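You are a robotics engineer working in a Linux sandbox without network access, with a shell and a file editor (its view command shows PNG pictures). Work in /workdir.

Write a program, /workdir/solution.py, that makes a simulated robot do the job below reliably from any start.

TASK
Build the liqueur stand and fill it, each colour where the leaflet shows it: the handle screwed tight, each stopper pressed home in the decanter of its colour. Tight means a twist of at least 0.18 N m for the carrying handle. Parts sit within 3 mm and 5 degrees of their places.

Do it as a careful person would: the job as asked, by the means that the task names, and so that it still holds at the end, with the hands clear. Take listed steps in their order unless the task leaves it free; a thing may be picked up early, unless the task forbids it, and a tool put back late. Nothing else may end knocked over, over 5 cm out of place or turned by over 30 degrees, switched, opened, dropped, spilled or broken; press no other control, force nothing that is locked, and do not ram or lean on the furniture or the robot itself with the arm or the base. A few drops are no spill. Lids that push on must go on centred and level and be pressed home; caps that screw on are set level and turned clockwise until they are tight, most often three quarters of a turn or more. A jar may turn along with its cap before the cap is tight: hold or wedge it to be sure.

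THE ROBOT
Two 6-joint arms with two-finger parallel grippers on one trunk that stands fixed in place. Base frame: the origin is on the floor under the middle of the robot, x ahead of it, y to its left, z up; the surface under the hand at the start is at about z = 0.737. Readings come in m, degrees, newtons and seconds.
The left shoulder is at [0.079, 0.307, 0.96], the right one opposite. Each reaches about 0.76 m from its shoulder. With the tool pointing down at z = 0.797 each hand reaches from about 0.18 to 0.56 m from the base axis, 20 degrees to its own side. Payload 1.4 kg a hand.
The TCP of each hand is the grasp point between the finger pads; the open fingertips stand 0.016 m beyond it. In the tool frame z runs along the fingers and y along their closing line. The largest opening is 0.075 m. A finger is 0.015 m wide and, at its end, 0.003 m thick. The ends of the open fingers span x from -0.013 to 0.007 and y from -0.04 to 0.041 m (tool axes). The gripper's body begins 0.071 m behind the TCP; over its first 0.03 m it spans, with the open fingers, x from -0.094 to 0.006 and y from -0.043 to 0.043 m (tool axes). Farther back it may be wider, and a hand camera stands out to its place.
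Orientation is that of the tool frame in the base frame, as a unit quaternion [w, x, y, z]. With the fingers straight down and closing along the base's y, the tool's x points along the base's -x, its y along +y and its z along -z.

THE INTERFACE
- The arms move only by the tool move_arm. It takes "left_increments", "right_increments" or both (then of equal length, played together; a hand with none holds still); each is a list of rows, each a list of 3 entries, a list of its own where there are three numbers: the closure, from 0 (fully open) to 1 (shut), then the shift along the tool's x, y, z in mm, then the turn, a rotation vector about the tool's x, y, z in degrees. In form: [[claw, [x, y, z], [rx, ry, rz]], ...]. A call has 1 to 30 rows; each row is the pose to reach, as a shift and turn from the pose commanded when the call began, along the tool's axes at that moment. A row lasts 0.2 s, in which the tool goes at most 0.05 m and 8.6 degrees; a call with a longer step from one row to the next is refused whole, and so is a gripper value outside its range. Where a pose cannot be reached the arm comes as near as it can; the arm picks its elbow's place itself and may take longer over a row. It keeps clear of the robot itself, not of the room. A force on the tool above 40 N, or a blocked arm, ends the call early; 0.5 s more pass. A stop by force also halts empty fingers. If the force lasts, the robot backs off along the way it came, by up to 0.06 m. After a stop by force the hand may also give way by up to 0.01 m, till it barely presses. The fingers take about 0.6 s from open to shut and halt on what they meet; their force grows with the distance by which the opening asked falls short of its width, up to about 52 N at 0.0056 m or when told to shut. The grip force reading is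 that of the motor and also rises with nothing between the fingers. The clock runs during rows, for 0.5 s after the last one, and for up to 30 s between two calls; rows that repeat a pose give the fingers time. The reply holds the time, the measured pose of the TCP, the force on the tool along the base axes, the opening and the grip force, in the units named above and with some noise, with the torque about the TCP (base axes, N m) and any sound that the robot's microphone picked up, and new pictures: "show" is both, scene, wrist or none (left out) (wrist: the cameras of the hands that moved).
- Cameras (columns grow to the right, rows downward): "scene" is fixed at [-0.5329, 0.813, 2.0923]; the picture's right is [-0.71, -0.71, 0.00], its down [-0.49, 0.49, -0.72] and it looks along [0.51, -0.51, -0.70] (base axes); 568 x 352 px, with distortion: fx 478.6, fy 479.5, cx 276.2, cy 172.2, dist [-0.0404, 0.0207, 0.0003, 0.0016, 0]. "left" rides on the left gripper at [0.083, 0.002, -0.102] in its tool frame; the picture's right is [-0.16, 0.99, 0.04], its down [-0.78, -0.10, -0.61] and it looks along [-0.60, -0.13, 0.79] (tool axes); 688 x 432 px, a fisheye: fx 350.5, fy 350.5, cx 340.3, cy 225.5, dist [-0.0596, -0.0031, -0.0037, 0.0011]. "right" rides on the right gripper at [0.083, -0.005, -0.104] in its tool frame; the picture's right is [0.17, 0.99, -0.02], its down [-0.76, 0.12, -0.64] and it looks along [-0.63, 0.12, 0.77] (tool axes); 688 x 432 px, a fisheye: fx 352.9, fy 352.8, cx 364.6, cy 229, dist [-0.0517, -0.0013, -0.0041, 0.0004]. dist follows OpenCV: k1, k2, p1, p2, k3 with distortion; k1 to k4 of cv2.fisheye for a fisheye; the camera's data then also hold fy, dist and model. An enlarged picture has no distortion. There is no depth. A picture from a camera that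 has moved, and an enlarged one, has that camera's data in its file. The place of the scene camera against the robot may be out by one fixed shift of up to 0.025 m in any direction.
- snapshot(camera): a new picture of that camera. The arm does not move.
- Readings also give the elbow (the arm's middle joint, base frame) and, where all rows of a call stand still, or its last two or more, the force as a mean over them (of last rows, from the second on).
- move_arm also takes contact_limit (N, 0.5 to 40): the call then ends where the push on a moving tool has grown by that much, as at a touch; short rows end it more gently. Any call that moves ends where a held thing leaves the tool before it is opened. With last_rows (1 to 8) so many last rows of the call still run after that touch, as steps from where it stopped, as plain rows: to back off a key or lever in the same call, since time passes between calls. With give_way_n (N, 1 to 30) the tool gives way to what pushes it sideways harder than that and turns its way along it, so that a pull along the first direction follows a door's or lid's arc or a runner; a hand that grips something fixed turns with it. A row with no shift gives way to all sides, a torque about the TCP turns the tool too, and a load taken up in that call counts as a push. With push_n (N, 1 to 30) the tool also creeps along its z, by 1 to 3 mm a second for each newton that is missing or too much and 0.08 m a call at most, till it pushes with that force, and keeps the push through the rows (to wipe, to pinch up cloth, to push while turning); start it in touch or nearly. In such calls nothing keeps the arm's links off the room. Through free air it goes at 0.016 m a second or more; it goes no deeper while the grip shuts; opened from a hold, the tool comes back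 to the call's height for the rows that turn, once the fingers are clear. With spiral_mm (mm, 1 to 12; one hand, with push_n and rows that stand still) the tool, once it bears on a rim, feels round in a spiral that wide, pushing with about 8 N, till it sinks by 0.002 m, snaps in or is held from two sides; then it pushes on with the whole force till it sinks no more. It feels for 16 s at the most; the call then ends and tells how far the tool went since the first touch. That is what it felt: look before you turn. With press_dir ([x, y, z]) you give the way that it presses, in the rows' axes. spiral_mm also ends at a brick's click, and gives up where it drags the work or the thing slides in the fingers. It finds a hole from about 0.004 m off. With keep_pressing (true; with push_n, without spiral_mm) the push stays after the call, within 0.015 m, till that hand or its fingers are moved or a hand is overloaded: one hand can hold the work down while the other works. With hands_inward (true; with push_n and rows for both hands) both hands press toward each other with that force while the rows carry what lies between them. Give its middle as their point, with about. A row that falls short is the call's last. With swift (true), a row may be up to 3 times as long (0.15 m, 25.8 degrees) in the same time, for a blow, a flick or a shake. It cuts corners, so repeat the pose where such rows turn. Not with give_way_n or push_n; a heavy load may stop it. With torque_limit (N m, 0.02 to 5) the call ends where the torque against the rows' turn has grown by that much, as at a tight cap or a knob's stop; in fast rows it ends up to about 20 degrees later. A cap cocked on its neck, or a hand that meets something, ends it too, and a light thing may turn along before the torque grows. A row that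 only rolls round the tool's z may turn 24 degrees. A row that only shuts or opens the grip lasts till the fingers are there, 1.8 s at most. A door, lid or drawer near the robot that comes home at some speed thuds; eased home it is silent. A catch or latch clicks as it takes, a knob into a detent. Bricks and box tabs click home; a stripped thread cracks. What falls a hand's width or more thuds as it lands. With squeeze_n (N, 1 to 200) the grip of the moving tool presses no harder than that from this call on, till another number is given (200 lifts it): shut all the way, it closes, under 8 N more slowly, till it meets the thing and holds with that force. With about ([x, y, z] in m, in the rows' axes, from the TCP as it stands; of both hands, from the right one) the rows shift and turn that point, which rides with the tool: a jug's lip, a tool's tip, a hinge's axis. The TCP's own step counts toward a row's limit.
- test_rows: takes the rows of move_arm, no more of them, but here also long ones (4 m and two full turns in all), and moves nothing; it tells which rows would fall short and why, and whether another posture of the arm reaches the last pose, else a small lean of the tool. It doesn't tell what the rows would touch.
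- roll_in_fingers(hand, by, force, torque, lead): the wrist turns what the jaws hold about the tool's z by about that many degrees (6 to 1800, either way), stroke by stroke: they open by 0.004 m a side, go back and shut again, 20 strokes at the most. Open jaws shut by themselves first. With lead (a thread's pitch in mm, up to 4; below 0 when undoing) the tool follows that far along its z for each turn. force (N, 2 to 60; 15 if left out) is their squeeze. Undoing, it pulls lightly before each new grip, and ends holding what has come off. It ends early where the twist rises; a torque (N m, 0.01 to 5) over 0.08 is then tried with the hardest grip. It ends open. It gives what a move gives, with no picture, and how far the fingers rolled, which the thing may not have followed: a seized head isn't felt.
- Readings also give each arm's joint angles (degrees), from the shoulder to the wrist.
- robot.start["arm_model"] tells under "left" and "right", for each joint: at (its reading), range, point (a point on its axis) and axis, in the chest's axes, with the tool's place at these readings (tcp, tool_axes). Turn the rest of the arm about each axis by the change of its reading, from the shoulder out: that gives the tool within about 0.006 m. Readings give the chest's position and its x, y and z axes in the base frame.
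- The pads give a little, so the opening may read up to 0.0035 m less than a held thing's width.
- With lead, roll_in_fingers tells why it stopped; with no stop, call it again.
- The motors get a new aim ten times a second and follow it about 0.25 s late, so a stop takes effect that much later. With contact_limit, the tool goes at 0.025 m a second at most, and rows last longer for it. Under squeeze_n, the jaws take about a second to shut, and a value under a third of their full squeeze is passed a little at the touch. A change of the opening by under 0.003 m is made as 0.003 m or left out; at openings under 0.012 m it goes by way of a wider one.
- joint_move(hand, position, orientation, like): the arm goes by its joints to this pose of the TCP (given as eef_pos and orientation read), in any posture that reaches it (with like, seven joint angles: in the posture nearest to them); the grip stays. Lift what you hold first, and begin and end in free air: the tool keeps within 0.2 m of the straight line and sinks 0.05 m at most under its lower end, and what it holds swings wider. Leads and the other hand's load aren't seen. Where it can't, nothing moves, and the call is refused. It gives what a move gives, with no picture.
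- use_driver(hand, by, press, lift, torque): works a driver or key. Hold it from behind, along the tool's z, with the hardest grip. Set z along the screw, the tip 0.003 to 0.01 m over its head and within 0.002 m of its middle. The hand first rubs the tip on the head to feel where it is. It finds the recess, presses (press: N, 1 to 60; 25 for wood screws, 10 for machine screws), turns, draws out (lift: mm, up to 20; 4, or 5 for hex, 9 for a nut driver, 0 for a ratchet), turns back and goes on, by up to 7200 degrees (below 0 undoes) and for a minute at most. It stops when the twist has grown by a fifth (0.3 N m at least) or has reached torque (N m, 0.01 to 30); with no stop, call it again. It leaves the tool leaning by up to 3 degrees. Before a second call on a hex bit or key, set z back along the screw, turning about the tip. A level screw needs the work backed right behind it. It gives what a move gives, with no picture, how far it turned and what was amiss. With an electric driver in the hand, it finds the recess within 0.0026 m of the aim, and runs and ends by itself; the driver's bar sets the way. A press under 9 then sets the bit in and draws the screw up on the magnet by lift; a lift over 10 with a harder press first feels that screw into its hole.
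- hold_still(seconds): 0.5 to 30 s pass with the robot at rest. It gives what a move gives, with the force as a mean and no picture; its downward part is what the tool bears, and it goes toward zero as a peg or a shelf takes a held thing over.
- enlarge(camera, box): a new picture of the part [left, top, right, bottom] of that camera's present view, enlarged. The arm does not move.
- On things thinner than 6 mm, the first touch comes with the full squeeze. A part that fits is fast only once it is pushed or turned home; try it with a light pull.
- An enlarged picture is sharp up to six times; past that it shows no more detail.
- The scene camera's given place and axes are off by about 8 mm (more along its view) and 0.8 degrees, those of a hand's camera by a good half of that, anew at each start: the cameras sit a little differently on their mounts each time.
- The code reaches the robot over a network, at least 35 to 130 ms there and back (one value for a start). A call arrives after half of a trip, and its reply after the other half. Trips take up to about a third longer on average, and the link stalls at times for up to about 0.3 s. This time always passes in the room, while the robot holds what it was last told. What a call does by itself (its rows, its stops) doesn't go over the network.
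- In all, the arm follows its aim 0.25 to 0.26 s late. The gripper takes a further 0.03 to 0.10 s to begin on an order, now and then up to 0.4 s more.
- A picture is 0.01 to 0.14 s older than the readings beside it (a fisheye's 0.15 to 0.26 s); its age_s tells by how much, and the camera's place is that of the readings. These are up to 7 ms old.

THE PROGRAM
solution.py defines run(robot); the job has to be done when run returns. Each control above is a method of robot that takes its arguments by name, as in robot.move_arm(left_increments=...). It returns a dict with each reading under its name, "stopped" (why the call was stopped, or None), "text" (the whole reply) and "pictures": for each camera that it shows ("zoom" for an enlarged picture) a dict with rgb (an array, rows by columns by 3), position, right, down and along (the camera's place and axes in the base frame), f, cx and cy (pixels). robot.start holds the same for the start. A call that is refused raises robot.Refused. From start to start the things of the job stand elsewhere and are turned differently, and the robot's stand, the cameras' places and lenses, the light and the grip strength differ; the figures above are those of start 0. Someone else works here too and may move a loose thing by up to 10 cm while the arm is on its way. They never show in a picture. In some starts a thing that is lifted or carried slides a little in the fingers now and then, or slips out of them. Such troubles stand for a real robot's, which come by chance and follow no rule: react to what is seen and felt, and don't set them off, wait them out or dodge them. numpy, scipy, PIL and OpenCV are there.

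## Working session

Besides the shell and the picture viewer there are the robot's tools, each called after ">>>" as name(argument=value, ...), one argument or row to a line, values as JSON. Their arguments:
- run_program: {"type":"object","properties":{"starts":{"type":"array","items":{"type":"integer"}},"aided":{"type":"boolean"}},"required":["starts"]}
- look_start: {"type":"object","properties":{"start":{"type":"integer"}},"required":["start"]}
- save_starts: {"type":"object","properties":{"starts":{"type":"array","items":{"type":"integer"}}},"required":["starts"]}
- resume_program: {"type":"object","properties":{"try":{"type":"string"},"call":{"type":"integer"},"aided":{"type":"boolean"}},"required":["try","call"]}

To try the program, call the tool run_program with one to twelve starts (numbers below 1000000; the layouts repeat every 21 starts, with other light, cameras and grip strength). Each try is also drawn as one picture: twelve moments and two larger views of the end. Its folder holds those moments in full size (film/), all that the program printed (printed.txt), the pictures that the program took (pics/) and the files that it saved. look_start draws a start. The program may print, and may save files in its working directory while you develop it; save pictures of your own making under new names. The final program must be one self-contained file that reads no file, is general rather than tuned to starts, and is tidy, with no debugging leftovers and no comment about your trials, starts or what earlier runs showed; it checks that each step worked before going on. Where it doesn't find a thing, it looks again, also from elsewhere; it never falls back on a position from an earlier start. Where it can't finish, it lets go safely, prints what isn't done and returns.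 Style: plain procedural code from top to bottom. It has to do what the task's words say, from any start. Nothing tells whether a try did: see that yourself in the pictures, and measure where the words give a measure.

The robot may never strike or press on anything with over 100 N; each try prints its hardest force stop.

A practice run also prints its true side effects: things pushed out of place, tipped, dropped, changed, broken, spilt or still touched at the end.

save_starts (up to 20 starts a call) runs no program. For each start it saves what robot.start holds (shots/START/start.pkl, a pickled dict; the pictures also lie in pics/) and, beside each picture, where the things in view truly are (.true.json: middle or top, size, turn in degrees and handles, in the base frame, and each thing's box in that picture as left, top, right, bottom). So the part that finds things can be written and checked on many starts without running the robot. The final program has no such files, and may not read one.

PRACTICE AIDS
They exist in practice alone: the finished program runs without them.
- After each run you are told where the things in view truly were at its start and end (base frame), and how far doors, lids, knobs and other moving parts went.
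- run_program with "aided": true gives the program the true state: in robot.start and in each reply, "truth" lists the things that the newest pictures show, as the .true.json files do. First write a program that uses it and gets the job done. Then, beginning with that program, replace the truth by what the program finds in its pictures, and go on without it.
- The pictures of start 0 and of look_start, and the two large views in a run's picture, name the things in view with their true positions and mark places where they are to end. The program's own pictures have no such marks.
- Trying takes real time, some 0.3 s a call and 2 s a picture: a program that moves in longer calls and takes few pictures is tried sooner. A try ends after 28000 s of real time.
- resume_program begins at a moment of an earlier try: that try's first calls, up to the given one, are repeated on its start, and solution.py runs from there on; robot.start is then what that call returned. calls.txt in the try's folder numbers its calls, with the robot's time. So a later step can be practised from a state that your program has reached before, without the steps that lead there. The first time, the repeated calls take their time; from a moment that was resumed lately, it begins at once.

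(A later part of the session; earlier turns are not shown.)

```bash
cd /workdir; cat src/45_base.py src/50_find.py src/55_survey.py
```

```text
# ---------------------------------------------------------------- finding the base, and calibrating on it

def plane_grid(low, high, step, z):
    x, y = np.meshgrid(np.arange(low[0], high[0], step), np.arange(low[1], high[1], step), indexing="ij")
    return np.stack([x, y, np.full_like(x, z)], axis=-1)


def peaks(score, apart, least, count):
    """The cells of the highest local maxima."""
    cells = np.argwhere((score >= cv2.dilate(score, np.ones((apart, apart), np.uint8))) & (score > least))
    return tuple(cells[np.argsort(-score[tuple(cells.T)])[:count]].T)


def four_hole_poses(view):
    """Poses of the base that would put its corner holes on four dark dots of the picture."""
    grid = plane_grid((0.2, -0.6), (0.95, 0.7), 1.5 * MM, world["table"] + height_of("base"))
    pixels = project(view, to_local(view["T"], grid))
    light = np.log(cv2.GaussianBlur(sample(view["rgb"].max(2).astype(np.float32), pixels), (0, 0), 0.9) + 12)
    ring = [(5, 0), (-5, 0), (0, 5), (0, -5), (4, 3), (-3, 4), (-4, -3), (3, -4)]
    darker = (np.min([np.roll(light, shift, (0, 1)) for shift in ring], axis=0) - light) * in_picture(view, pixels)
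    cells = peaks(darker, 9, 0.08, 80)
    dots, pixels = grid[cells][:, :2] @ [1, 1j], pixels[cells]
    holes = sized([(x, y, SLAB["base"][2]) for x, y in CORNERS])
    poses = []
    for i, j in itertools.combinations(range(len(dots)), 2):
        diagonal = dots[j] - dots[i]
        if not 0.19 < abs(diagonal) < 0.32:
            continue
        others = (dots[i] + dots[j]) / 2 + diagonal / 2 * complex(*CORNERS[1]) / complex(*CORNERS[3]) * np.array([[1], [-1]])
        if np.abs(dots - others).min(1).max() < 0.03:
            seen = pixels[[i, *np.abs(dots - others).argmin(1), j]]
            _, spin, place = cv2.solvePnP(holes, (seen - view["centre"]) / view["f"], np.eye(3), None)
            X = pose(place.ravel(), turn(spin.ravel()))
            miss = length(project(view, to_world(X, holes)) - seen).max()
            if miss < 2.5 and (view["T"] @ X)[2, 2] > np.cos(13 * DEG):
                poses.append((miss, view["T"] @ X))
    return [T for _, T in sorted(poses, key=lambda entry: entry[0])[:6]]


def spot_base(view, expected=None):
    """The fit of the base in a picture whose camera may still be some degrees out, or None."""
    if expected is not None:
        found = fit(view, expected, (2, 2, 2, 10, 10, 10), 0.02)
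        if found and found["match"] > 0.62 and found["count"] > 90:
            return found
    fits = []
    for T in four_hole_poses(view):
        if expected is not None and T[:3, 0] @ expected["T"][:3, 0] < 0:
            T = T @ pose(axes=about(2, np.pi))
        as_base, as_plate = (fit(view, {"kind": kind, "T": T @ pose((0, 0, height_of("base") - height_of(kind)))},
                                 (3, 3, 3, 10, 10, 10), reaches=(6, 3, 2, 2)) for kind in ("base", "plate"))
        if as_base and as_base["match"] > 0.5 and not (as_plate and as_plate["match"] > 0.75 * as_base["match"]):
            fits.append(as_base)
    return max(fits, key=lambda found: found["match"], default=None)


def go_and_see(hand, point, radius, distance, side=UP, unlike=()):
    """Bring the camera to about that distance from a point: on that side of it, but not on those in unlike."""
    park(OTHER[hand])
    postures, eyes = viewpoints(hand, point, radius)
    sight = unit(eyes - point)
    cost = (0.5 * effort(postures - arms[hand]["q"]) + 2 * np.abs(np.log(length(eyes - point) / distance))
            - 1.5 * sight @ side + sum(np.exp(-(length(sight - old) / 0.5) ** 2) for old in unlike))
    return any(travel(hand, q) for q in postures[np.argsort(cost)[:3]])


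def find_base():
    for hand, y in [("left", 0.1), ("right", -0.12), ("left", 0.35), ("right", 0.05), ("left", -0.05), ("right", -0.35)] * 2:
        point = np.array([0.55, y, world["table"]])
        if go_and_see(hand, point, 0.2, 0.5):
            found = spot_base(look(hand, point, 0.32))
            if found:
                return {"kind": "base", "T": pose(found["T"][:3, 3], about(2, yaw_of(found["T"])))}, hand
    return None, None


def sight_fingers(hand):
    """Find where the open fingers are as seen from their camera; keep the clearest result."""
    arm = arms[hand]
    view = look(hand, to_world(tool_pose(hand), [(0, -0.05, 0), (0, 0.05, 0)]))
    found = fit(view, view["fingers"][0], (0.2, 0.2, 0.2, 6, 6, 6), 0.012, (20, 12, 7, 4, 2, 2))
    if found and found["match"] > arm.get("finger match", 0.5):
        arm.update({"fingers": found["X"], "finger match": found["match"]})


def spread_out(postures, first, count):
    """Some postures that differ as much as they can, in an order that is short to go through."""
    chosen = [first]
    for _ in range(min(count, len(postures))):
        weights = [2, 1.5, 1.5, 1, 1.3, 0.7]
        chosen.append(postures[cdist(postures * weights, np.array(chosen) * weights).min(1).argmax()])
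    tour = [chosen.pop(0)]
    while chosen:
        tour.append(chosen.pop(effort(np.array(chosen) - tour[-1]).argmin()))
    return tour[1:]


def table_colour(hand, base):
    """The colour that the grey table round the base has in a hand's pictures."""
    ring, colours = to_world(base["T"], ring_points(0, 0, 0, 0.19, 0.02)[:, :3]), []
    for view in map(place_view, world["views"]):
        if view["hand"] == hand:
            pixels = project(view, to_local(view["T"], ring))
            colours.extend(sample(view["rgb"], pixels)[in_picture(view, pixels)] + 1.0)
    return np.median(colours / np.mean(colours, axis=1, keepdims=True), axis=0)


def calibrate(hand, base):
    """Learn an arm's errors by looking at the base from many postures. Tells whether that worked."""
    park(OTHER[hand])
    for count in (10, 6, 6):
        postures, eyes = viewpoints(hand, middle_of(base), 0.1)
        sight = eyes - middle_of(base)
        good = (length(sight) > 0.26) & (unit(sight)[:, 2] > min(0.55, np.median(unit(sight)[:, 2])))
        agreeing = 0
        for q in spread_out(postures[good], arms[hand]["q"], count):
            view = travel(hand, q) and look_at(hand, base, 0.02)
            found = view and spot_base(view, base)
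            if found:
                if arms[hand].get("finger match", 0) < 0.8:
                    sight_fingers(hand)
                note_sighting(view, base, found)
                world["views"].append(dict(view, cache={}))
                agreeing = sum(miss < 7 and s["hand"] == hand for miss, s in zip(adjust_arms(), world["sightings"]))
        if agreeing >= 8:
            arms[hand]["white"] = table_colour(hand, base)
            return True
    return False


# ---------------------------------------------------------------- finding things in a picture

# Hue and how far it may stray, in degrees, and the least saturation.
TINTS = {"pink": (348, 24, 0.17), "blue": (200, 30, 0.2), "brass": (46, 15, 0.38), "wood": (36, 20, 0.2)}
OPALINE = ("pink", "blue")
# What is looked for, large things first: how many there are, and their tints.
STOCK = {"leaflet": (1, ("wood",)), "plate": (1, ("wood",)), "rack": (1, ("wood",)), "decanter": (2, OPALINE),
         "glass": (6, OPALINE), "handle": (1, ("brass",)), "stopper": (2, OPALINE), "pillar": (4, ("brass",))}
GOOD_MATCH = 0.5


def sort_of(thing):
    return thing["kind"].split()[-1]


def has_tint(view, tint):
    """Which pixels have that tint once the colour of the light is taken out."""
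    if "hues" not in view["cache"]:
        even = cv2.GaussianBlur(view["rgb"].astype(np.float32), (0, 0), 1.0) / np.float32(arms[view["hand"]]["white"])
        view["cache"]["hues"] = cv2.split(cv2.cvtColor(even, cv2.COLOR_RGB2HSV))
    (hue, saturation, value), (middle, stray, least) = view["cache"]["hues"], TINTS[tint]
    return ((np.abs(wrap(hue - middle, 360)) < stray) & (saturation > least) & (value > 22)).astype(np.uint8)


def probes(kind):
    """Points of a thing that show its tint from any side."""
    if kind in PROFILE:
        return np.outer([0.45, 0.3, 0.7], UP) * height_of(kind)
    spots = np.array([(28, 36), (-28, -36), (-92, 40), (92, -40), (92, 40), (-92, -40)])
    if kind == "leaflet":
        return on_plan(spots)
    return sized([(x, y, SLAB[kind][2]) for x, y in spots * ((1, 1) if kind == "plate" else (1.4, 0.15))])


def silhouette(view, thing):
    X = inverse(view["T"]) @ thing["T"]
    points = to_world(X, outline(thing["kind"], inverse(X)[:3, 3], 4 * MM)[0])
    pixels = project(view, points[points[:, 2] > 0.03])
    mask = np.zeros(view["rgb"].shape[:2], np.uint8)
    return cv2.fillConvexPoly(mask, cv2.convexHull(pixels.astype(np.int32)), 1) if len(pixels) > 2 else mask


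def tint_of(view, thing):
    """Which of its possible tints a thing shows most, and on what share of it."""
    inside = silhouette(view, thing)
    return max((np.sum(has_tint(view, tint) & inside) / (inside.sum() + 1), tint) for tint in STOCK[sort_of(thing)][1])[::-1]


def unexplained(view, tints):
    """The pixels of these tints that belong to no known thing."""
    left = 0
    for tint in tints:
        covered = np.zeros(view["rgb"].shape[:2], np.uint8)
        for thing in world["things"]:
            if not thing.get("rough") and (tint not in OPALINE or thing.get("colour") == tint or thing["kind"] == "leaflet"):
                covered |= silhouette(view, dict(thing, kind="post") if thing["kind"] == "base" else thing)
        left = left | (has_tint(view, tint) & (1 - cv2.dilate(covered, np.ones((7, 7), np.uint8))))
    return cv2.dilate(cv2.erode(left, np.ones((2, 2), np.uint8)), np.ones((7, 7), np.uint8))


def ground(points):
    """The height of the table, or of the base or the plate, at these points."""
    heights = np.full(len(points), world["table"])
    for thing in world["things"]:
        if thing["kind"] in ("base", "plate") and "in hand" not in thing:
            a, b, c = sized(SLAB[thing["kind"]])
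            inside = (np.abs(to_local(thing["T"], points)[:, :2]) < (a, b)).all(1)
            heights[inside] = np.maximum(heights[inside], thing["T"][2, 3] + c)
    return heights


def resting_poses(kind, lying, count):
    """Poses in which a thing rests on the plane z = 0, at so many turns about the vertical."""
    if lying:
        T = pose(UP * radius_of(kind), about(1, np.pi / 2))
    else:
        T = pose(UP * height_of("rest") * (kind == "plate"))
    T = shifted(T, -to_world(T, probes(kind)[0]) * [1, 1, 0])
    return pose(axes=about(2, np.arange(count) * 2 * np.pi / count)) @ T


def templates(kind):
    """A thing's outline from every ten degrees off its axis, as 64 points in random order."""
    if kind not in world["templates"]:
        eyes = 0.4 * about(1, np.linspace(2, 178, 19) * DEG * (kind in PROFILE)) @ UP
        edges = [np.hstack(outline(kind, eye + probes(kind)[0], 2.5 * MM)) for eye in eyes]
        share = world["chance"].permutation(64) / 64
        world["templates"][kind] = np.float32([points[(share * len(points)).astype(int)] for points in edges])
    return world["templates"][kind]


def outline_support(view, kind, places, axes, count, shrink):
    """How well the first points of the outline lie on edges, for many poses in the camera's frame."""
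    polar = np.zeros(len(places), int)
    if kind in PROFILE:
        sight, axis = unit(-places - axes @ probes(kind)[0]), axes[:, :, 2]
        polar = np.rint(np.arccos(np.clip((sight * axis).sum(1), -1, 1)) / (10 * DEG)).astype(int)
        across = unit(np.cross(axis, sight))
        axes = np.stack([np.cross(across, axis), across, axis], axis=2)
    edges, axes = templates(kind)[polar, :count], np.float32(np.swapaxes(axes, 1, 2))
    points, along = edges[..., :3] @ axes + np.float32(places[:, None]), edges[..., 3:] @ axes
    pixels = project(view, points)
    return np.where(in_picture(view, pixels), edge_support(view, pixels, np.cross(points, along), shrink), 0.12).mean(1)


def likely_poses(view, kind, lying, mask, middle, radius):
    """The resting poses near a point at which a kind of thing has its tint and its edges, with their scores."""
    step = (3 if kind in PROFILE else 6) * MM
    cells = plane_grid(middle - radius, np.minimum(middle + radius, 1.2 if kind == "leaflet" else 0.92), step, 0).reshape(-1, 3)
    cells[:, 2] = ground(cells)
    cells = cells if kind in PROFILE else cells[cells[:, 2] == world["table"]]
    turns = resting_poses(kind, lying, 120 if kind not in PROFILE else int(height_of(kind) / 0.0017) if lying else 1)
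    turns = turns[np.abs(yaw_of(turns) + np.pi / 2) < 0.7] if kind == "leaflet" else turns
    shrink = int(np.clip(0.6 * step * view["f"] / length(view["T"][:3, 3] - middle) + 0.5, 1, 8))
    flat = cv2.distanceTransform(np.uint8(edge_map(view, shrink).max(0) < 90), cv2.DIST_L2, 3)
    mask = mask & cv2.resize(np.uint8(flat < 14), mask.shape[::-1])

    def tinted(points):
        pixels = project(view, points)
        inside = in_picture(view, pixels) & (points[..., 2] > 0.03)
        columns, rows = np.moveaxis((pixels * inside[..., None]).astype(int), -1, 0)
        return inside & (mask[rows, columns] > 0), inside

    cells, turns = to_local(view["T"], cells), pose(axes=view["T"][:3, :3].T) @ turns
    cells = cells[tinted(cells + to_world(turns[0], probes(kind)[0]))[0]][:8000]
    misses = np.zeros((len(cells), len(turns)), int)
    for probe in probes(kind)[1:]:
        good, inside = tinted(cells[:, None] + turns[:, :3, :3] @ probe + turns[:, :3, 3])
        misses += inside & ~good
    cell, which = np.nonzero(misses <= (kind not in PROFILE))
    for count, kept in ((6, 20000), (20, 2000), (64, 500)):
        score = outline_support(view, kind, cells[cell] + turns[which, :3, 3], turns[which, :3, :3], count, shrink)
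        order = np.argsort(-score)[:kept]
        cell, which, score = cell[order], which[order], score[order]
    found = []
    while len(score) and score[0] > 0.26 and len(found) < (8 if kind in PROFILE else 2):
        found.append((score[0], {"kind": kind, "T": view["T"] @ shifted(turns[which[0]], cells[cell[0]])}))
        apart = length(cells[cell] - cells[cell[0]]) > 7 * step
        cell, which, score = cell[apart], which[apart], score[apart]
    return found


def level_axes(thing):
    """Upright axes whose x runs along a lying thing."""
    return about(2, np.arctan2(thing["T"][1, 2], thing["T"][0, 2]))


def best_fit(view, thing, spread, doubt, axes=np.eye(3), flip=False):
    """Fit a thing from several first guesses: turned if eight-sided, end for end, or the stand nearer and farther."""
    if not view:
        return None
    before, fits = thing["T"], []
    starts = before @ pose(axes=about(2, DEG * np.array([0, 15, 30] if thing["kind"] in EIGHT_SIDED else [0])))
    if flip:
        starts = np.vstack([starts, starts @ pose(UP * height_of(thing["kind"]), about(0, np.pi))])
    if thing["kind"] in SLAB and thing.get("mounted"):
        starts = shifted(before, np.outer([0, -doubt, doubt], unit((view["fingers"][0]["T"] - view["T"])[:3, 3])))
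    sharp = view["f"] / length(view["T"][:3, 3] - middle_of(thing)) > 2500
    for T in starts:
        thing["T"] = T
        fits.append(fit(view, thing, spread, doubt, (16, 9, 5, 3, 2, 2) if sharp else (7, 4, 2, 2), axes))
    thing["T"] = before
    return max(filter(None, fits), key=lambda found: found["match"], default=None)


def resting_fit(view, thing, doubt, flip=False):
    """Fit a thing that stands or lies; the more level the view, the more it may tell of the height."""
    twist = (0.3, 0.3, 15) if upright(thing) else (15, 0.4, 10)
    level = 1 - abs(unit(view["T"][:3, 3] - middle_of(thing))[2]) if view else 0
    spread = twist + (doubt / MM, doubt / MM, 1 + 0.6 * doubt / MM * level ** 2)
    return best_fit(view, thing, spread, doubt, level_axes(thing), flip and not upright(thing))


def guesses(view, sort, middle, radius):
    """Things of one sort that a picture seems to show besides the known ones, the likeliest first."""
    mask = unexplained(view, STOCK[sort][1])
    ways = [(sort, False)] + [(sort, True)] * (sort in PROFILE) + [("tipped rack", False)] * (sort == "rack")
    found = [entry for kind, lying in ways for entry in likely_poses(view, kind, lying, mask, middle, radius)]
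    return sorted(found, key=lambda entry: -entry[0])


# ---------------------------------------------------------------- keeping track of the table

def known(sort):
    return [thing for thing in world["things"] if sort_of(thing) == sort]


def is_known(thing):
    return any(thing is other for other in world["things"])


def loose_things():
    return [t for t in world["things"] if "colour" in t and not t.get("mounted") and "in hand" not in t]


def nearness(point, reach):
    return np.exp(-(length(world["cells"][..., :2] - point[:2]) / reach) ** 2)


def forget(thing):
    """Drop a thing that isn't where it was thought to be, and mark its surroundings for a new search."""
    world["things"] = [other for other in world["things"] if other is not thing]
    world["unseen"] += 3 * nearness(middle_of(thing), 0.12) + 0.3 * nearness(middle_of(thing), 0.35)


def matches(found, least=GOOD_MATCH):
    return bool(found) and found["match"] > least


def visible(view, points, skip=None):
    local = to_local(view["T"], points)
    return in_picture(view, project(view, local)) & (local[:, 2] > 0.03) & unhidden(view, local, skip)


def share_shown(view, thing):
    eye = to_local(thing["T"], view["T"][:3, 3])
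    return visible(view, to_world(thing["T"], outline(thing["kind"], eye, 4 * MM)[0]), thing).mean()


def measure(hand, thing, doubt, view=None, flip=False):
    """Look closely at a resting thing and correct its pose. Tells whether it was there."""
    found = resting_fit(view or look_at(hand, thing, doubt), thing, doubt, flip)
    if matches(found):
        thing["T"] = found["T"]
    return matches(found)


def discover(view, sort, middle, radius):
    """Check each guess at a new thing in an enlarged picture, and keep those that hold."""
    hopefuls = []
    for _, guess in guesses(view, sort, middle, radius)[:10]:
        found = resting_fit(view, guess, 3 * MM, flip=True)
        if matches(found, 0.65 if sort in ("glass", "decanter") and not upright(guess) else GOOD_MATCH):
            hopefuls.append(dict(guess, T=found["T"], match=found["match"]))
    hopefuls = sorted((g for g in hopefuls if share_shown(view, g) > 0.55), key=lambda g: -g["match"])
    while hopefuls and (sort in PROFILE or not known(sort)):
        inside = silhouette(view, hopefuls[0])
        same = [(inside & area).sum() >= 0.4 * area.sum() for area in (silhouette(view, g) for g in hopefuls)]
        rivals, hopefuls = ([g for g, alike in zip(hopefuls, same) if alike == wanted] for wanted in (True, False))
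        zoom = look_at(view["hand"], rivals[0])
        fits = [(resting_fit(zoom, g, 3 * MM, flip=True), g) for g in rivals[:3]]
        fits = [dict(g, T=found["T"], match=found["match"]) for found, g in fits
                if matches(found, GOOD_MATCH if sort in PROFILE else 0.6)]
        if fits:
            thing = max(fits, key=lambda g: g["match"])
            thing["colour"], share = tint_of(zoom, thing)
            if share > (0.12 if sort == "handle" else 0.25):
                world["things"].append(thing)


def read_plan(hand, leaflet):
    """The colour that the leaflet's plan shows at each spot of the stand, or None."""
    spots = BACK_ROW + FRONT_ROW + MIDDLE_ROW
    view = look(hand, to_world(leaflet["T"], on_plan((0, 0))), 0.07)
    found = view and fit(view, leaflet, (0.3, 0.3, 3, 5, 5, 5), reaches=(20, 12, 7, 4, 2))
    if not matches(found, 0.3):
        return None
    rings = [ring_points(*spot, 0, 19 if spot in MIDDLE_ROW else 8, 3)[:, :2] for spot in spots]
    shares = np.array([[sample(has_tint(view, tint), project(view, to_world(found["X"], on_plan(ring)))).mean()
                        for tint in OPALINE] for ring in rings])
    blue = shares.argmax(1)
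    if np.ptp(shares, axis=1).min() < 0.4 or blue[:6].sum() != 3 or blue[6:].sum() != 1:
        return None
    return {spot: OPALINE[i] for spot, i in zip(spots, blue)}


def discover_leaflet(view, middle, radius):
    """The leaflet counts as found once its plan is read. Its size is its own: the table gives its distance."""
    for _, leaflet in guesses(view, "leaflet", middle, radius):
        found = fit(view, leaflet, (0.3, 0.3, 10, 20, 20, 15), reaches=(24, 16, 10, 6, 3, 2, 2))
        plan = matches(found) and not known("leaflet") and read_plan(view["hand"], dict(leaflet, T=found["T"]))
        if plan:
            sight = found["T"][:3, 3] - view["T"][:3, 3]
            T = shifted(found["T"], sight * (world["table"] - found["T"][2, 3]) / sight[2])
            world["things"].append(dict(leaflet, T=T, plan=plan))


def scan(hand, middle, radius):
    """Take a wide picture: forget the things that are gone from it and note the new ones."""
    view = look(hand, middle, radius)
    if not view:
        return
    for thing in loose_things():
        near = length(middle_of(thing) - view["T"][:3, 3]) < 0.6
        if near and share_shown(view, thing) > 0.8 and not matches(resting_fit(view, thing, 4 * MM)):
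            if not measure(hand, thing, 12 * MM, flip=True):
                forget(thing)
    if not known("leaflet"):
        discover_leaflet(view, middle, radius + 0.15)
    for sort in STOCK:
        if sort in PROFILE or (sort in SLAB and not known(sort)):
            discover(view, sort, middle, radius + 0.1)
    if known("plate") and not known("rest"):
        world["things"].append({"kind": "rest", "T": pose([*known("plate")[0]["T"][:2, 3], world["table"]]), "rough": True})
    cells = world["cells"].reshape(-1, 3)
    sight = view["T"][:3, 3] - cells
    seen = (visible(view, cells) & visible(view, cells + UP * 0.06) & (length(sight) < 0.65) & (unit(sight)[:, 2] > 0.45)
            & (np.abs(cells - middle).max(1) < radius + 0.09))
    world["unseen"] *= np.where(seen, 0.15, 1).reshape(world["unseen"].shape)
    note_bare_table(view)


def note_bare_table(view):
    """Count for each cell how often it has looked like bare table, less how often it has not."""
    cells = world["cells"].reshape(-1, 3)
    patch = cells[:, None] + plane_grid((-0.016, -0.016), (0.02, 0.02), 0.008, 0).reshape(-1, 3)
    colours = (sample(view["rgb"], project(view, to_local(view["T"], patch))) + 1.0) / arms[view["hand"]]["white"]
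    light = colours.mean(2)
    plain = (np.ptp(colours.mean(1), axis=1) < 0.14 * light.mean(1)) & (light.min(1) > 0.55 * light.max(1))
    seen = visible(view, cells) & (unit(view["T"][:3, 3] - cells)[:, 2] > 0.4)
    world["bare"] += (seen * np.where(plain, 1, -1)).reshape(world["bare"].shape)


def missing():
    return [sort for sort, (number, _) in STOCK.items() if len(known(sort)) < number]


def hand_for(point):
    """The nearer hand; near the middle, either."""
    y = point[1] + world["chance"].uniform(-0.06, 0.06)
    return min(SIDE, key=lambda hand: length(tool_pose(hand)[:3, 3] - point) * 0.3 - y * SIDE[hand])


def take_stock(needed):
    """Search the table until all things are known, or at least the needed sorts."""
    for attempt in range(30):
        promise = cv2.GaussianBlur(world["unseen"], (0, 0), 3, borderType=cv2.BORDER_CONSTANT)
        if not missing() or (promise.max() < 0.1 and not set(missing()) & set(needed)):
            break
        point = world["cells"][np.unravel_index(promise.argmax(), promise.shape)]
        hand = hand_for(point)
        arms[hand]["opening"] = WIDEST
        if go_and_see(hand, point, 0.15, 0.4, unit(UP + world["chance"].normal(size=3) * min(0.05 * attempt, 0.6))):
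            scan(hand, point, 0.25)
        world["unseen"] *= 1 - 0.5 * nearness(point, 0.15)
    return not set(missing()) & set(needed)


def label_votes(view, base):
    """+1 if a picture shows that the label is on the base's -y side, -1 if on its +y side, else 0."""
    for side in (-1, 1):
        x, z = np.meshgrid(np.arange(-78, 79, 4), (7, 12, 17))
        points = to_world(base["T"], sized(np.stack([x, side * SLAB["base"][1] + 0 * x, z], axis=-1).reshape(-1, 3)))
        shown = visible(view, points) & (side * unit(view["T"][:3, 3] - points) @ base["T"][:3, 1] > 0.25)
        light = sample(view["rgb"], project(view, to_local(view["T"], points)))[:, 1] + 5.0
        label, flanks = light[shown & (np.abs(x.ravel()) < 32)], light[shown & (np.abs(x.ravel()) > 40)]
        if min(len(label), len(flanks)) > 24:
            ratio = np.median(label) / np.median(flanks)
            return -side if ratio > 1.7 else side if 0.8 < ratio < 1.25 else 0
    return 0


def find_front(base):
    """Turn the base's frame so that its label is on the -y side."""
    votes = sum(label_votes(place_view(view), base) for view in world["views"])
    for side in (1, -1) * 3:
        if abs(votes) < 2:
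            outward = side * base["T"][:3, 1]
            hand = hand_for(middle_of(base) + 0.3 * outward)
            view = go_and_see(hand, middle_of(base) + 0.08 * outward, 0.08, 0.3, outward + UP * 0.7) and look_at(hand, base)
            votes += label_votes(view, base) if view else 0
    base["T"] = base["T"] @ pose(axes=about(2, np.pi * (votes < 0)))
    return votes != 0
```

```bash
cd /workdir; cat src/60_grips.py src/70_handle.py
```

```text
# ---------------------------------------------------------------- choosing grips

# Where turned parts are gripped: the height and how much wider the fingers open, in mm, and how much less that is liked.
GRIP_PLACES = {"pillar": [(27, 13, 0), (27, 7, 1), (33, 9, 1.2)],
               "glass": [(48, 13, 0), (48, 6, 1), (52, 8, 1), (30, 8, 1.5)],
               "decanter": [(103, 13, 0), (108, 7, 1), (60, 10, 1.5)],
               "stopper": [(23, 13, 0), (23, 6, 1), (7, 8, 1.5)],
               "handle": [(104, 13, 0), (70, 34, 0.3), (108, 6, 1), (70, 10, 1), (45, 10, 1)]}
# How far toward the fingertips the part's axis may lie, in mm, and how much less that is liked.
BITES = [(3, 0), (8, 0.25), (11, 0.7), (13, 1.5)]
HOVER = 0.04
LEAD_IN = 0.022


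def width_at(kind, height):
    heights, radii = sized(PROFILE[kind]).T
    return 2 * np.interp(height, heights, radii)


def plate_webs():
    """The strips between the plate's four inner holes that the fingers can span: where they touch."""
    holes = [(np.array([x, y], float), r) for x, y, r in HOLES["plate"] if r > 10 and x * y == 0]
    return [(a + unit(b - a) * r, b + unit(a - b) * s, min(r, s) < 20)
            for (a, r), (b, s) in itertools.permutations(holes, 2) if length(a - b) - r - s < 60]


def grips_of(kind, awkward=False):
    """The grips on a kind of thing: the tool's pose in its frame, its width there, the opening, a cost."""
    grips = []
    if kind == "plate":
        for (a, b, narrow), tilt in itertools.product(plate_webs(), np.arange(0, 61, 4) * DEG):
            slope = 1 / (np.sin(tilt) + np.cos(tilt))
            inside = MM * np.array([7 - 10 * slope, 0, 26 - 10 * (slope + 1 / np.cos(tilt))])
            axes = about(2, np.arctan2(*(b - a) * [-1, 1])) @ about(1, np.pi - tilt)
            width = sized(length(b - a)) + (3 + 1.5 * narrow) * MM
            grips.append((pose(sized([*(a + b) / 2, 2.5]), axes) @ pose(-inside), width, min(width + 0.011, WIDEST),
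                          0.6 * narrow + abs(tilt - 20 * DEG)))
    else:
        places = [place for place in GRIP_PLACES[kind] if awkward or place[2] < 1]
        for (height, spare, cost), (bite, more), tilt in itertools.product(places, BITES, np.arange(-135, 136, 7.5) * DEG):
            width = width_at(kind, sized(height))
            grips.append((pose(sized([0, 0, height]), about(1, np.pi - tilt)) @ pose((0, 0, -bite * MM)), width,
                          width + spare * MM, cost + more))
    return dict(zip(("T", "width", "opening", "cost"), map(np.array, zip(*grips))))


def slanting_grips(thing, count=20000):
    """Chance grips that meet a lying thing at a slant and can be reached; it swings into line as the fingers shut."""
    kind, chance = thing["kind"], world["chance"]
    height, spare, cost = np.array(GRIP_PLACES[kind])[chance.integers(len(GRIP_PLACES[kind]), size=count)].T
    slant, pinch = chance.uniform(-35, 35, count) * DEG, chance.uniform((-5, -2, 5), (6, 2, 14), (count, 3)) * MM
    axes = about(2, chance.uniform(0, 2 * np.pi, count)) @ about(0, slant) @ about(1, chance.uniform(0, 2 * np.pi, count))
    width = width_at(kind, sized(height))
    grips = {"T": pose(np.outer(sized(height + chance.uniform(-6, 6, count)), UP), axes) @ pose(-pinch), "width": width,
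             "opening": np.minimum(width + spare * MM + 0.012 * np.abs(slant), WIDEST),
             "cost": 1 + cost + 3 * slant ** 2 + (length(pinch) / 0.013) ** 4}
    grips = some_grips(grips, axes[:, :, 2] @ thing["T"][2, :3] < -0.3)
    cost = np.min([rate_tools(hand, thing["T"] @ grips["T"], grips["opening"], thing, thing["T"], HOVER) for hand in SIDE], axis=0)
    return some_grips(grips, np.argsort(cost + grips["cost"])[:min(np.isfinite(cost).sum(), 40)])


def any_grips(thing):
    """The grips that will do for just moving a thing elsewhere."""
    sets = [grips_of(thing["kind"], awkward=True)]
    while not upright(thing) and len(sets) < 80 and sum(len(grips["T"]) for grips in sets[1:]) < 40:
        sets.append(slanting_grips(thing))
    return {key: np.concatenate([grips[key] for grips in sets]) for key in sets[0]}


def some_grips(grips, which):
    return {key: values[which] for key, values in grips.items()}


def spins_of(kind):
    """The turns about its own axis that leave a thing as it is."""
    return pose(axes=about(2, np.arange(0, 360, 180 if kind == "plate" else 10) * DEG))


def way_out(tool):
    """The steepest way along which open fingers leave a thing without sweeping through it."""
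    return unit(UP - tool[..., :3, 1] * tool[..., 2:3, 1])


def backed_off(tool, distance):
    return shifted(tool, way_out(tool) * distance)


def rate_tools(hand, tools, openings, thing, T, rise):
    """What it costs to have the tool at these poses round a thing at T, and to rise from there."""
    cost, q = np.full(len(tools), np.inf), joints_for(hand, tools)
    index = np.flatnonzero((leeway(q) > DEG) & (tools[:, 2, 3] - 0.1 * tools[:, 2, 2] > world["table"] + 0.02))
    spare = np.minimum(leeway(q[index]), leeway(joints_for(hand, backed_off(tools[index], rise))) + DEG)
    balls = arm_balls(hand, q[index], openings[index], loaded=False)
    gap = np.where(spare > DEG, np.minimum(3 * over_table(balls), 0.014), 0.0)
    # The plate's rest is open in the middle, where the plate is gripped.
    others, itself = obstacles(thing, *known("rest") * (thing["kind"] == "plate")), [dict(thing, T=T)]
    for share in (0, 0.2, 0.5, 1):
        alive = gap > MM
        raised = balls[alive] + share * rise * way_out(tools[index[alive]])[:, None] @ np.eye(3, 4)
        gap[alive] = np.minimum.reduce([gap[alive], clearance(raised, others, 0.014), 5 * clearance(raised, itself, 0.003)])
    ease = np.maximum([gap / MM, spare / DEG], 0)
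    risk = (1.5 * np.exp(-ease / 6) + 4 * np.exp(-ease / 1.5)).sum(0)
    cost[index] = np.where(gap > MM, risk, np.inf)
    return cost + 0.6 * (1 + tools[:, 2, 2]) + 4 * tools[:, 2, 1] ** 2


def rate_grips(hand, thing, T, grips, rise=HOVER):
    """For each grip on a thing at pose T: the cost and the tool's pose at the best turn about its axis."""
    tools = T @ spins_of(thing["kind"]) @ grips["T"][:, None]
    openings = np.repeat(grips["opening"], tools.shape[1])
    cost = rate_tools(hand, tools.reshape(-1, 4, 4), openings, thing, T, rise).reshape(tools.shape[:2])
    return cost.min(1), tools[np.arange(len(tools)), cost.argmin(1)]


# ---------------------------------------------------------------- picking up and putting in
# A place is a pose "at" in the frame of a "host", with the "depth" by which the thing sinks into it.

def pose_of(place, lift=0.0):
    return shifted(place["host"]["T"] @ place["at"], UP * lift)


def carried(kind, old, new):
    """The least motion that takes a thing from one pose to another, leaving out turns that change nothing."""
    if kind in SLAB:
        new = min(new @ spins_of(kind), key=lambda T: abs(wrap(yaw_of(T) - yaw_of(old))))
        return new @ inverse(old)
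    return pose(new[:3, 3], align(old[:3, 2], new[:3, 2])) @ pose(-old[:3, 3])


def measure_in_hand(hand, view):
    """Find how the held thing sits in the fingers; it may have slid or swung between the pads."""
    thing, tool = arms[hand]["held"], tool_pose(hand)
    before, best = thing["T"], None
    for swing, doubt in [(0, 2)] + [(angle, 9) for angle in (0, 4, -4, 9, -9, 16, -16, 26, -26)]:
        thing["T"] = tool @ pose(axes=about(1, swing * DEG)) @ thing["in hand"]
        found = best_fit(view, thing, (2, 6, 2, doubt + 1, 1, doubt + 1), doubt * MM, tool[:3, :3])
        if matches(found, best["match"] + 0.04 if best else 0.4):
            best = found
        if matches(best, 0.62):
            break
    thing["T"] = best["T"] if best else before
    thing["in hand"] = inverse(tool) @ thing["T"]


def move_stand(change):
    for thing in world["things"]:
        if thing.get("mounted"):
            moved = change @ thing["T"]
            thing["T"] = pose(moved[:3, 3], about(2, yaw_of(moved)))


def measure_stand(hand, part, doubt, view=None):
    """Look at the base or the plate and correct the pose of all that is mounted."""
    spread = (0.15, 0.15, 0.3, 1.5, 1.5, 1) if view else (0.15, 0.15, 0.4 * doubt / MM, doubt / MM, doubt / MM, 1.2)
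    found = best_fit(view or look_at(hand, part, 0.0, 0.75), part, spread, doubt)
    if matches(found, 0.45):
        move_stand(found["T"] @ inverse(part["T"]))
    return matches(found, 0.45)


def measure_host(hand, host, view=None):
    """Correct the pose of what takes a thing: by a close picture if there is one, else by ever wider ones."""
    correct = measure_stand if host["kind"] in SLAB else measure
    return (host["kind"] == "table" or (view and correct(hand, host, 4 * MM, view))
            or correct(hand, host, 4 * MM) or correct(hand, host, 0.015))


def rise(hand, height=HOVER):
    """Go up and away, as far as the joints allow."""
    tools = backed_off(tool_pose(hand), np.linspace([height], 0, 9))
    return glide(hand, tools[np.argmax(leeway(joints_for(hand, tools)) > 0)])


def let_go(hand, opening):
    arm = arms[hand]
    del arm["held"]["in hand"]
    arm["held"] = None
    set_fingers(hand, opening, 2)


def has_dropped(hand):
    """Whether the held thing is gone from the fingers; if so, it will be searched for."""
    thing = arms[hand]["held"]
    if thing and not still_holds(hand):
        let_go(hand, 0.03)
        forget(thing)
    return not arms[hand]["held"]


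def grasp(move):
    """Go to a thing, see where it is now, and shut the fingers on it. Tells whether they hold it."""
    hand, thing, tool, width, opening = (move[key] for key in ("hand", "thing", "tool", "width", "opening"))
    arm, planned = arms[hand], thing["T"]
    park(OTHER[hand])
    arm["opening"] = arm["release"] = opening
    if not travel(hand, joints_for(hand, backed_off(tool, HOVER))):
        return False
    scan(hand, middle_of(thing), 0.16)
    if not (is_known(thing) and measure(hand, thing, 10 * MM, flip=True)):
        forget(thing)
        return False
    goal = carried(thing["kind"], planned, thing["T"]) @ tool
    if length(as_nudge(inverse(tool) @ goal) / np.repeat([0.4, 0.02], 3)) > 1:
        return False
    if np.isinf(rate_tools(hand, goal[None], np.array([opening]), thing, thing["T"], 0.02)[0]):
        return False
    reached = settle(hand, backed_off(goal, HOVER), 2.5 * MM) and settle(hand, backed_off(goal, 3 * MM), 2.5 * MM)
    if reached and measure(hand, thing, 2 * MM):
        goal = carried(thing["kind"], planned, thing["T"]) @ tool
    if reached and settle(hand, goal, 0.7 * MM):
        play(hand, [arm["aim"]] * 4, [width + 4 * MM, width, 0, 0])
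        if -7 * MM < arm["width"] - width < 6 * MM:
            return True
        set_fingers(hand, opening, 2)
    rise(hand)
    return False


def pick(move):
    """Take a thing and lift it. Tells whether it is held."""
    hand, thing = move["hand"], move["thing"]
    if not grasp(move):
        return False
    in_hand, thing["origin"] = inverse(tool_pose(hand)) @ thing["T"], thing["T"]
    pinch = pose(to_world(in_hand, UP * (move["T"][2, 3] + 8 * MM * move["T"][2, 2])))
    square = pose(axes=align(in_hand[:3, 2], unit(in_hand[:3, 2] * [1, 0, 1])))
    arms[hand]["held"], thing["in hand"] = thing, pinch @ square @ inverse(pinch) @ in_hand
    rise(hand)
    if not has_dropped(hand):
        measure_in_hand(hand, look_at(hand, thing))
    return bool(arms[hand]["held"])


def grip_now(hand):
    arm = arms[hand]
    return {"T": inverse(arm["held"]["in hand"])[None], "opening": np.array([arm["release"]]), "cost": np.zeros(1)}


def tool_over(thing, tool, place, lift):
    """The tool's pose, much like the given one, that has the held thing so high over its place."""
    return carried(thing["kind"], tool @ thing["in hand"], pose_of(place, lift)) @ tool


def line_up(hand, tool, place):
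    """Steer the held thing by sight until it hangs just over its place. Tells whether that worked."""
    thing = arms[hand]["held"]
    for closely in [False] + [True] * 5 * (place["depth"] > 0):
        if has_dropped(hand):
            return False
        view, lift = look_at(hand, thing, 0.012), place["depth"] + (2.5 if closely else 4) * MM
        measure_in_hand(hand, view)
        if not measure_host(hand, place["host"], view if closely else None):
            return False
        off = inverse(pose_of(place, lift)) @ thing["T"]
        if length(off[:3, 3] * [1, 1, 0.15]) < 0.65 * MM and off[2, 2] > np.cos(1.2 * DEG):
            break
        if not settle(hand, tool_over(thing, tool, place, lift), 0.5 * MM, thing["in hand"][:3, 3], 2 + closely):
            return False
    return True


def sink(hand, tool, place, feelers):
    """Lower the held thing into its place; where it catches on the rim, feel round a few times."""
    thing, depth = arms[hand]["held"], place["depth"]
    spiral = [about(2, 2.4 * i) @ [2.2 * MM * np.sqrt(i), 0, 0] for i in range(feelers + 1)]

    def reaches(lift):
        stopped = glide(hand, shifted(tool_over(thing, tool, place, lift), spiral[0]), 0.08)
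        return np.inf if stopped else thing["T"][2, 3] - pose_of(place)[2, 3]

    for lift in [depth - 8 * MM, depth - 14 * MM][:int(depth / 8 / MM)] + [-2 * MM]:
        while (height := reaches(lift)) > max(lift, place["proud"]) + 3.3 * MM:
            del spiral[0]
            if not spiral or height > depth + 4 * MM or np.isinf(reaches(height - 2 * MM)):
                return False
        spiral[0] = spiral[0] / 2
    return True


def lead_in(hand, place):
    """Carry the held thing over a place and lower it in. Tells whether it went down."""
    thing, depth = arms[hand]["held"], place["depth"]
    cost, (tool,) = rate_grips(hand, thing, pose_of(place), grip_now(hand), depth + LEAD_IN)
    if np.isinf(cost[0]) or not travel(hand, joints_for(hand, tool_over(thing, tool, place, depth + LEAD_IN))):
        return False
    for feelers in (3, 6, 9) if depth else (0,):
        if not line_up(hand, tool, place):
            break
        if sink(hand, tool, place, feelers):
            return not has_dropped(hand)
        glide(hand, tool_over(thing, tool, place, depth + 0.01))
    rise(hand, LEAD_IN)
    return False


def sits_in(hand, thing, place):
    """Look at a thing that was let go, from elsewhere too if need be. Tells whether it is in its place."""
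    sides, seen = [], False
    while len(sides) < 3:
        view, fits = look_at(hand, thing, 0.012), []
        for start in (carried(thing["kind"], thing["T"], pose_of(place)) @ thing["T"], thing["T"]):
            thing["T"] = start
            fits.append(best_fit(view, thing, (1.5, 1.5, 5, 2, 2, 3), 5 * MM))
        found = max(filter(None, fits), key=lambda found: found["match"], default=None)
        if matches(found):
            thing["T"], seen = found["T"], True
            off = inverse(pose_of(place)) @ thing["T"]
            if length(off[:2, 3]) < 4.5 * MM and off[2, 3] < place["proud"] + 3 * MM and off[2, 2] > np.cos(6 * DEG):
                return True
        if not place["depth"]:
            break
        sides.append(unit(tool_pose(hand)[:3, :3] @ [0.5, 0, -1]))
        if go_and_see(hand, middle_of(thing), 0.06, 0.25, UP, sides):
            measure_host(hand, place["host"])
    if not seen:
        forget(thing)
    return False
```

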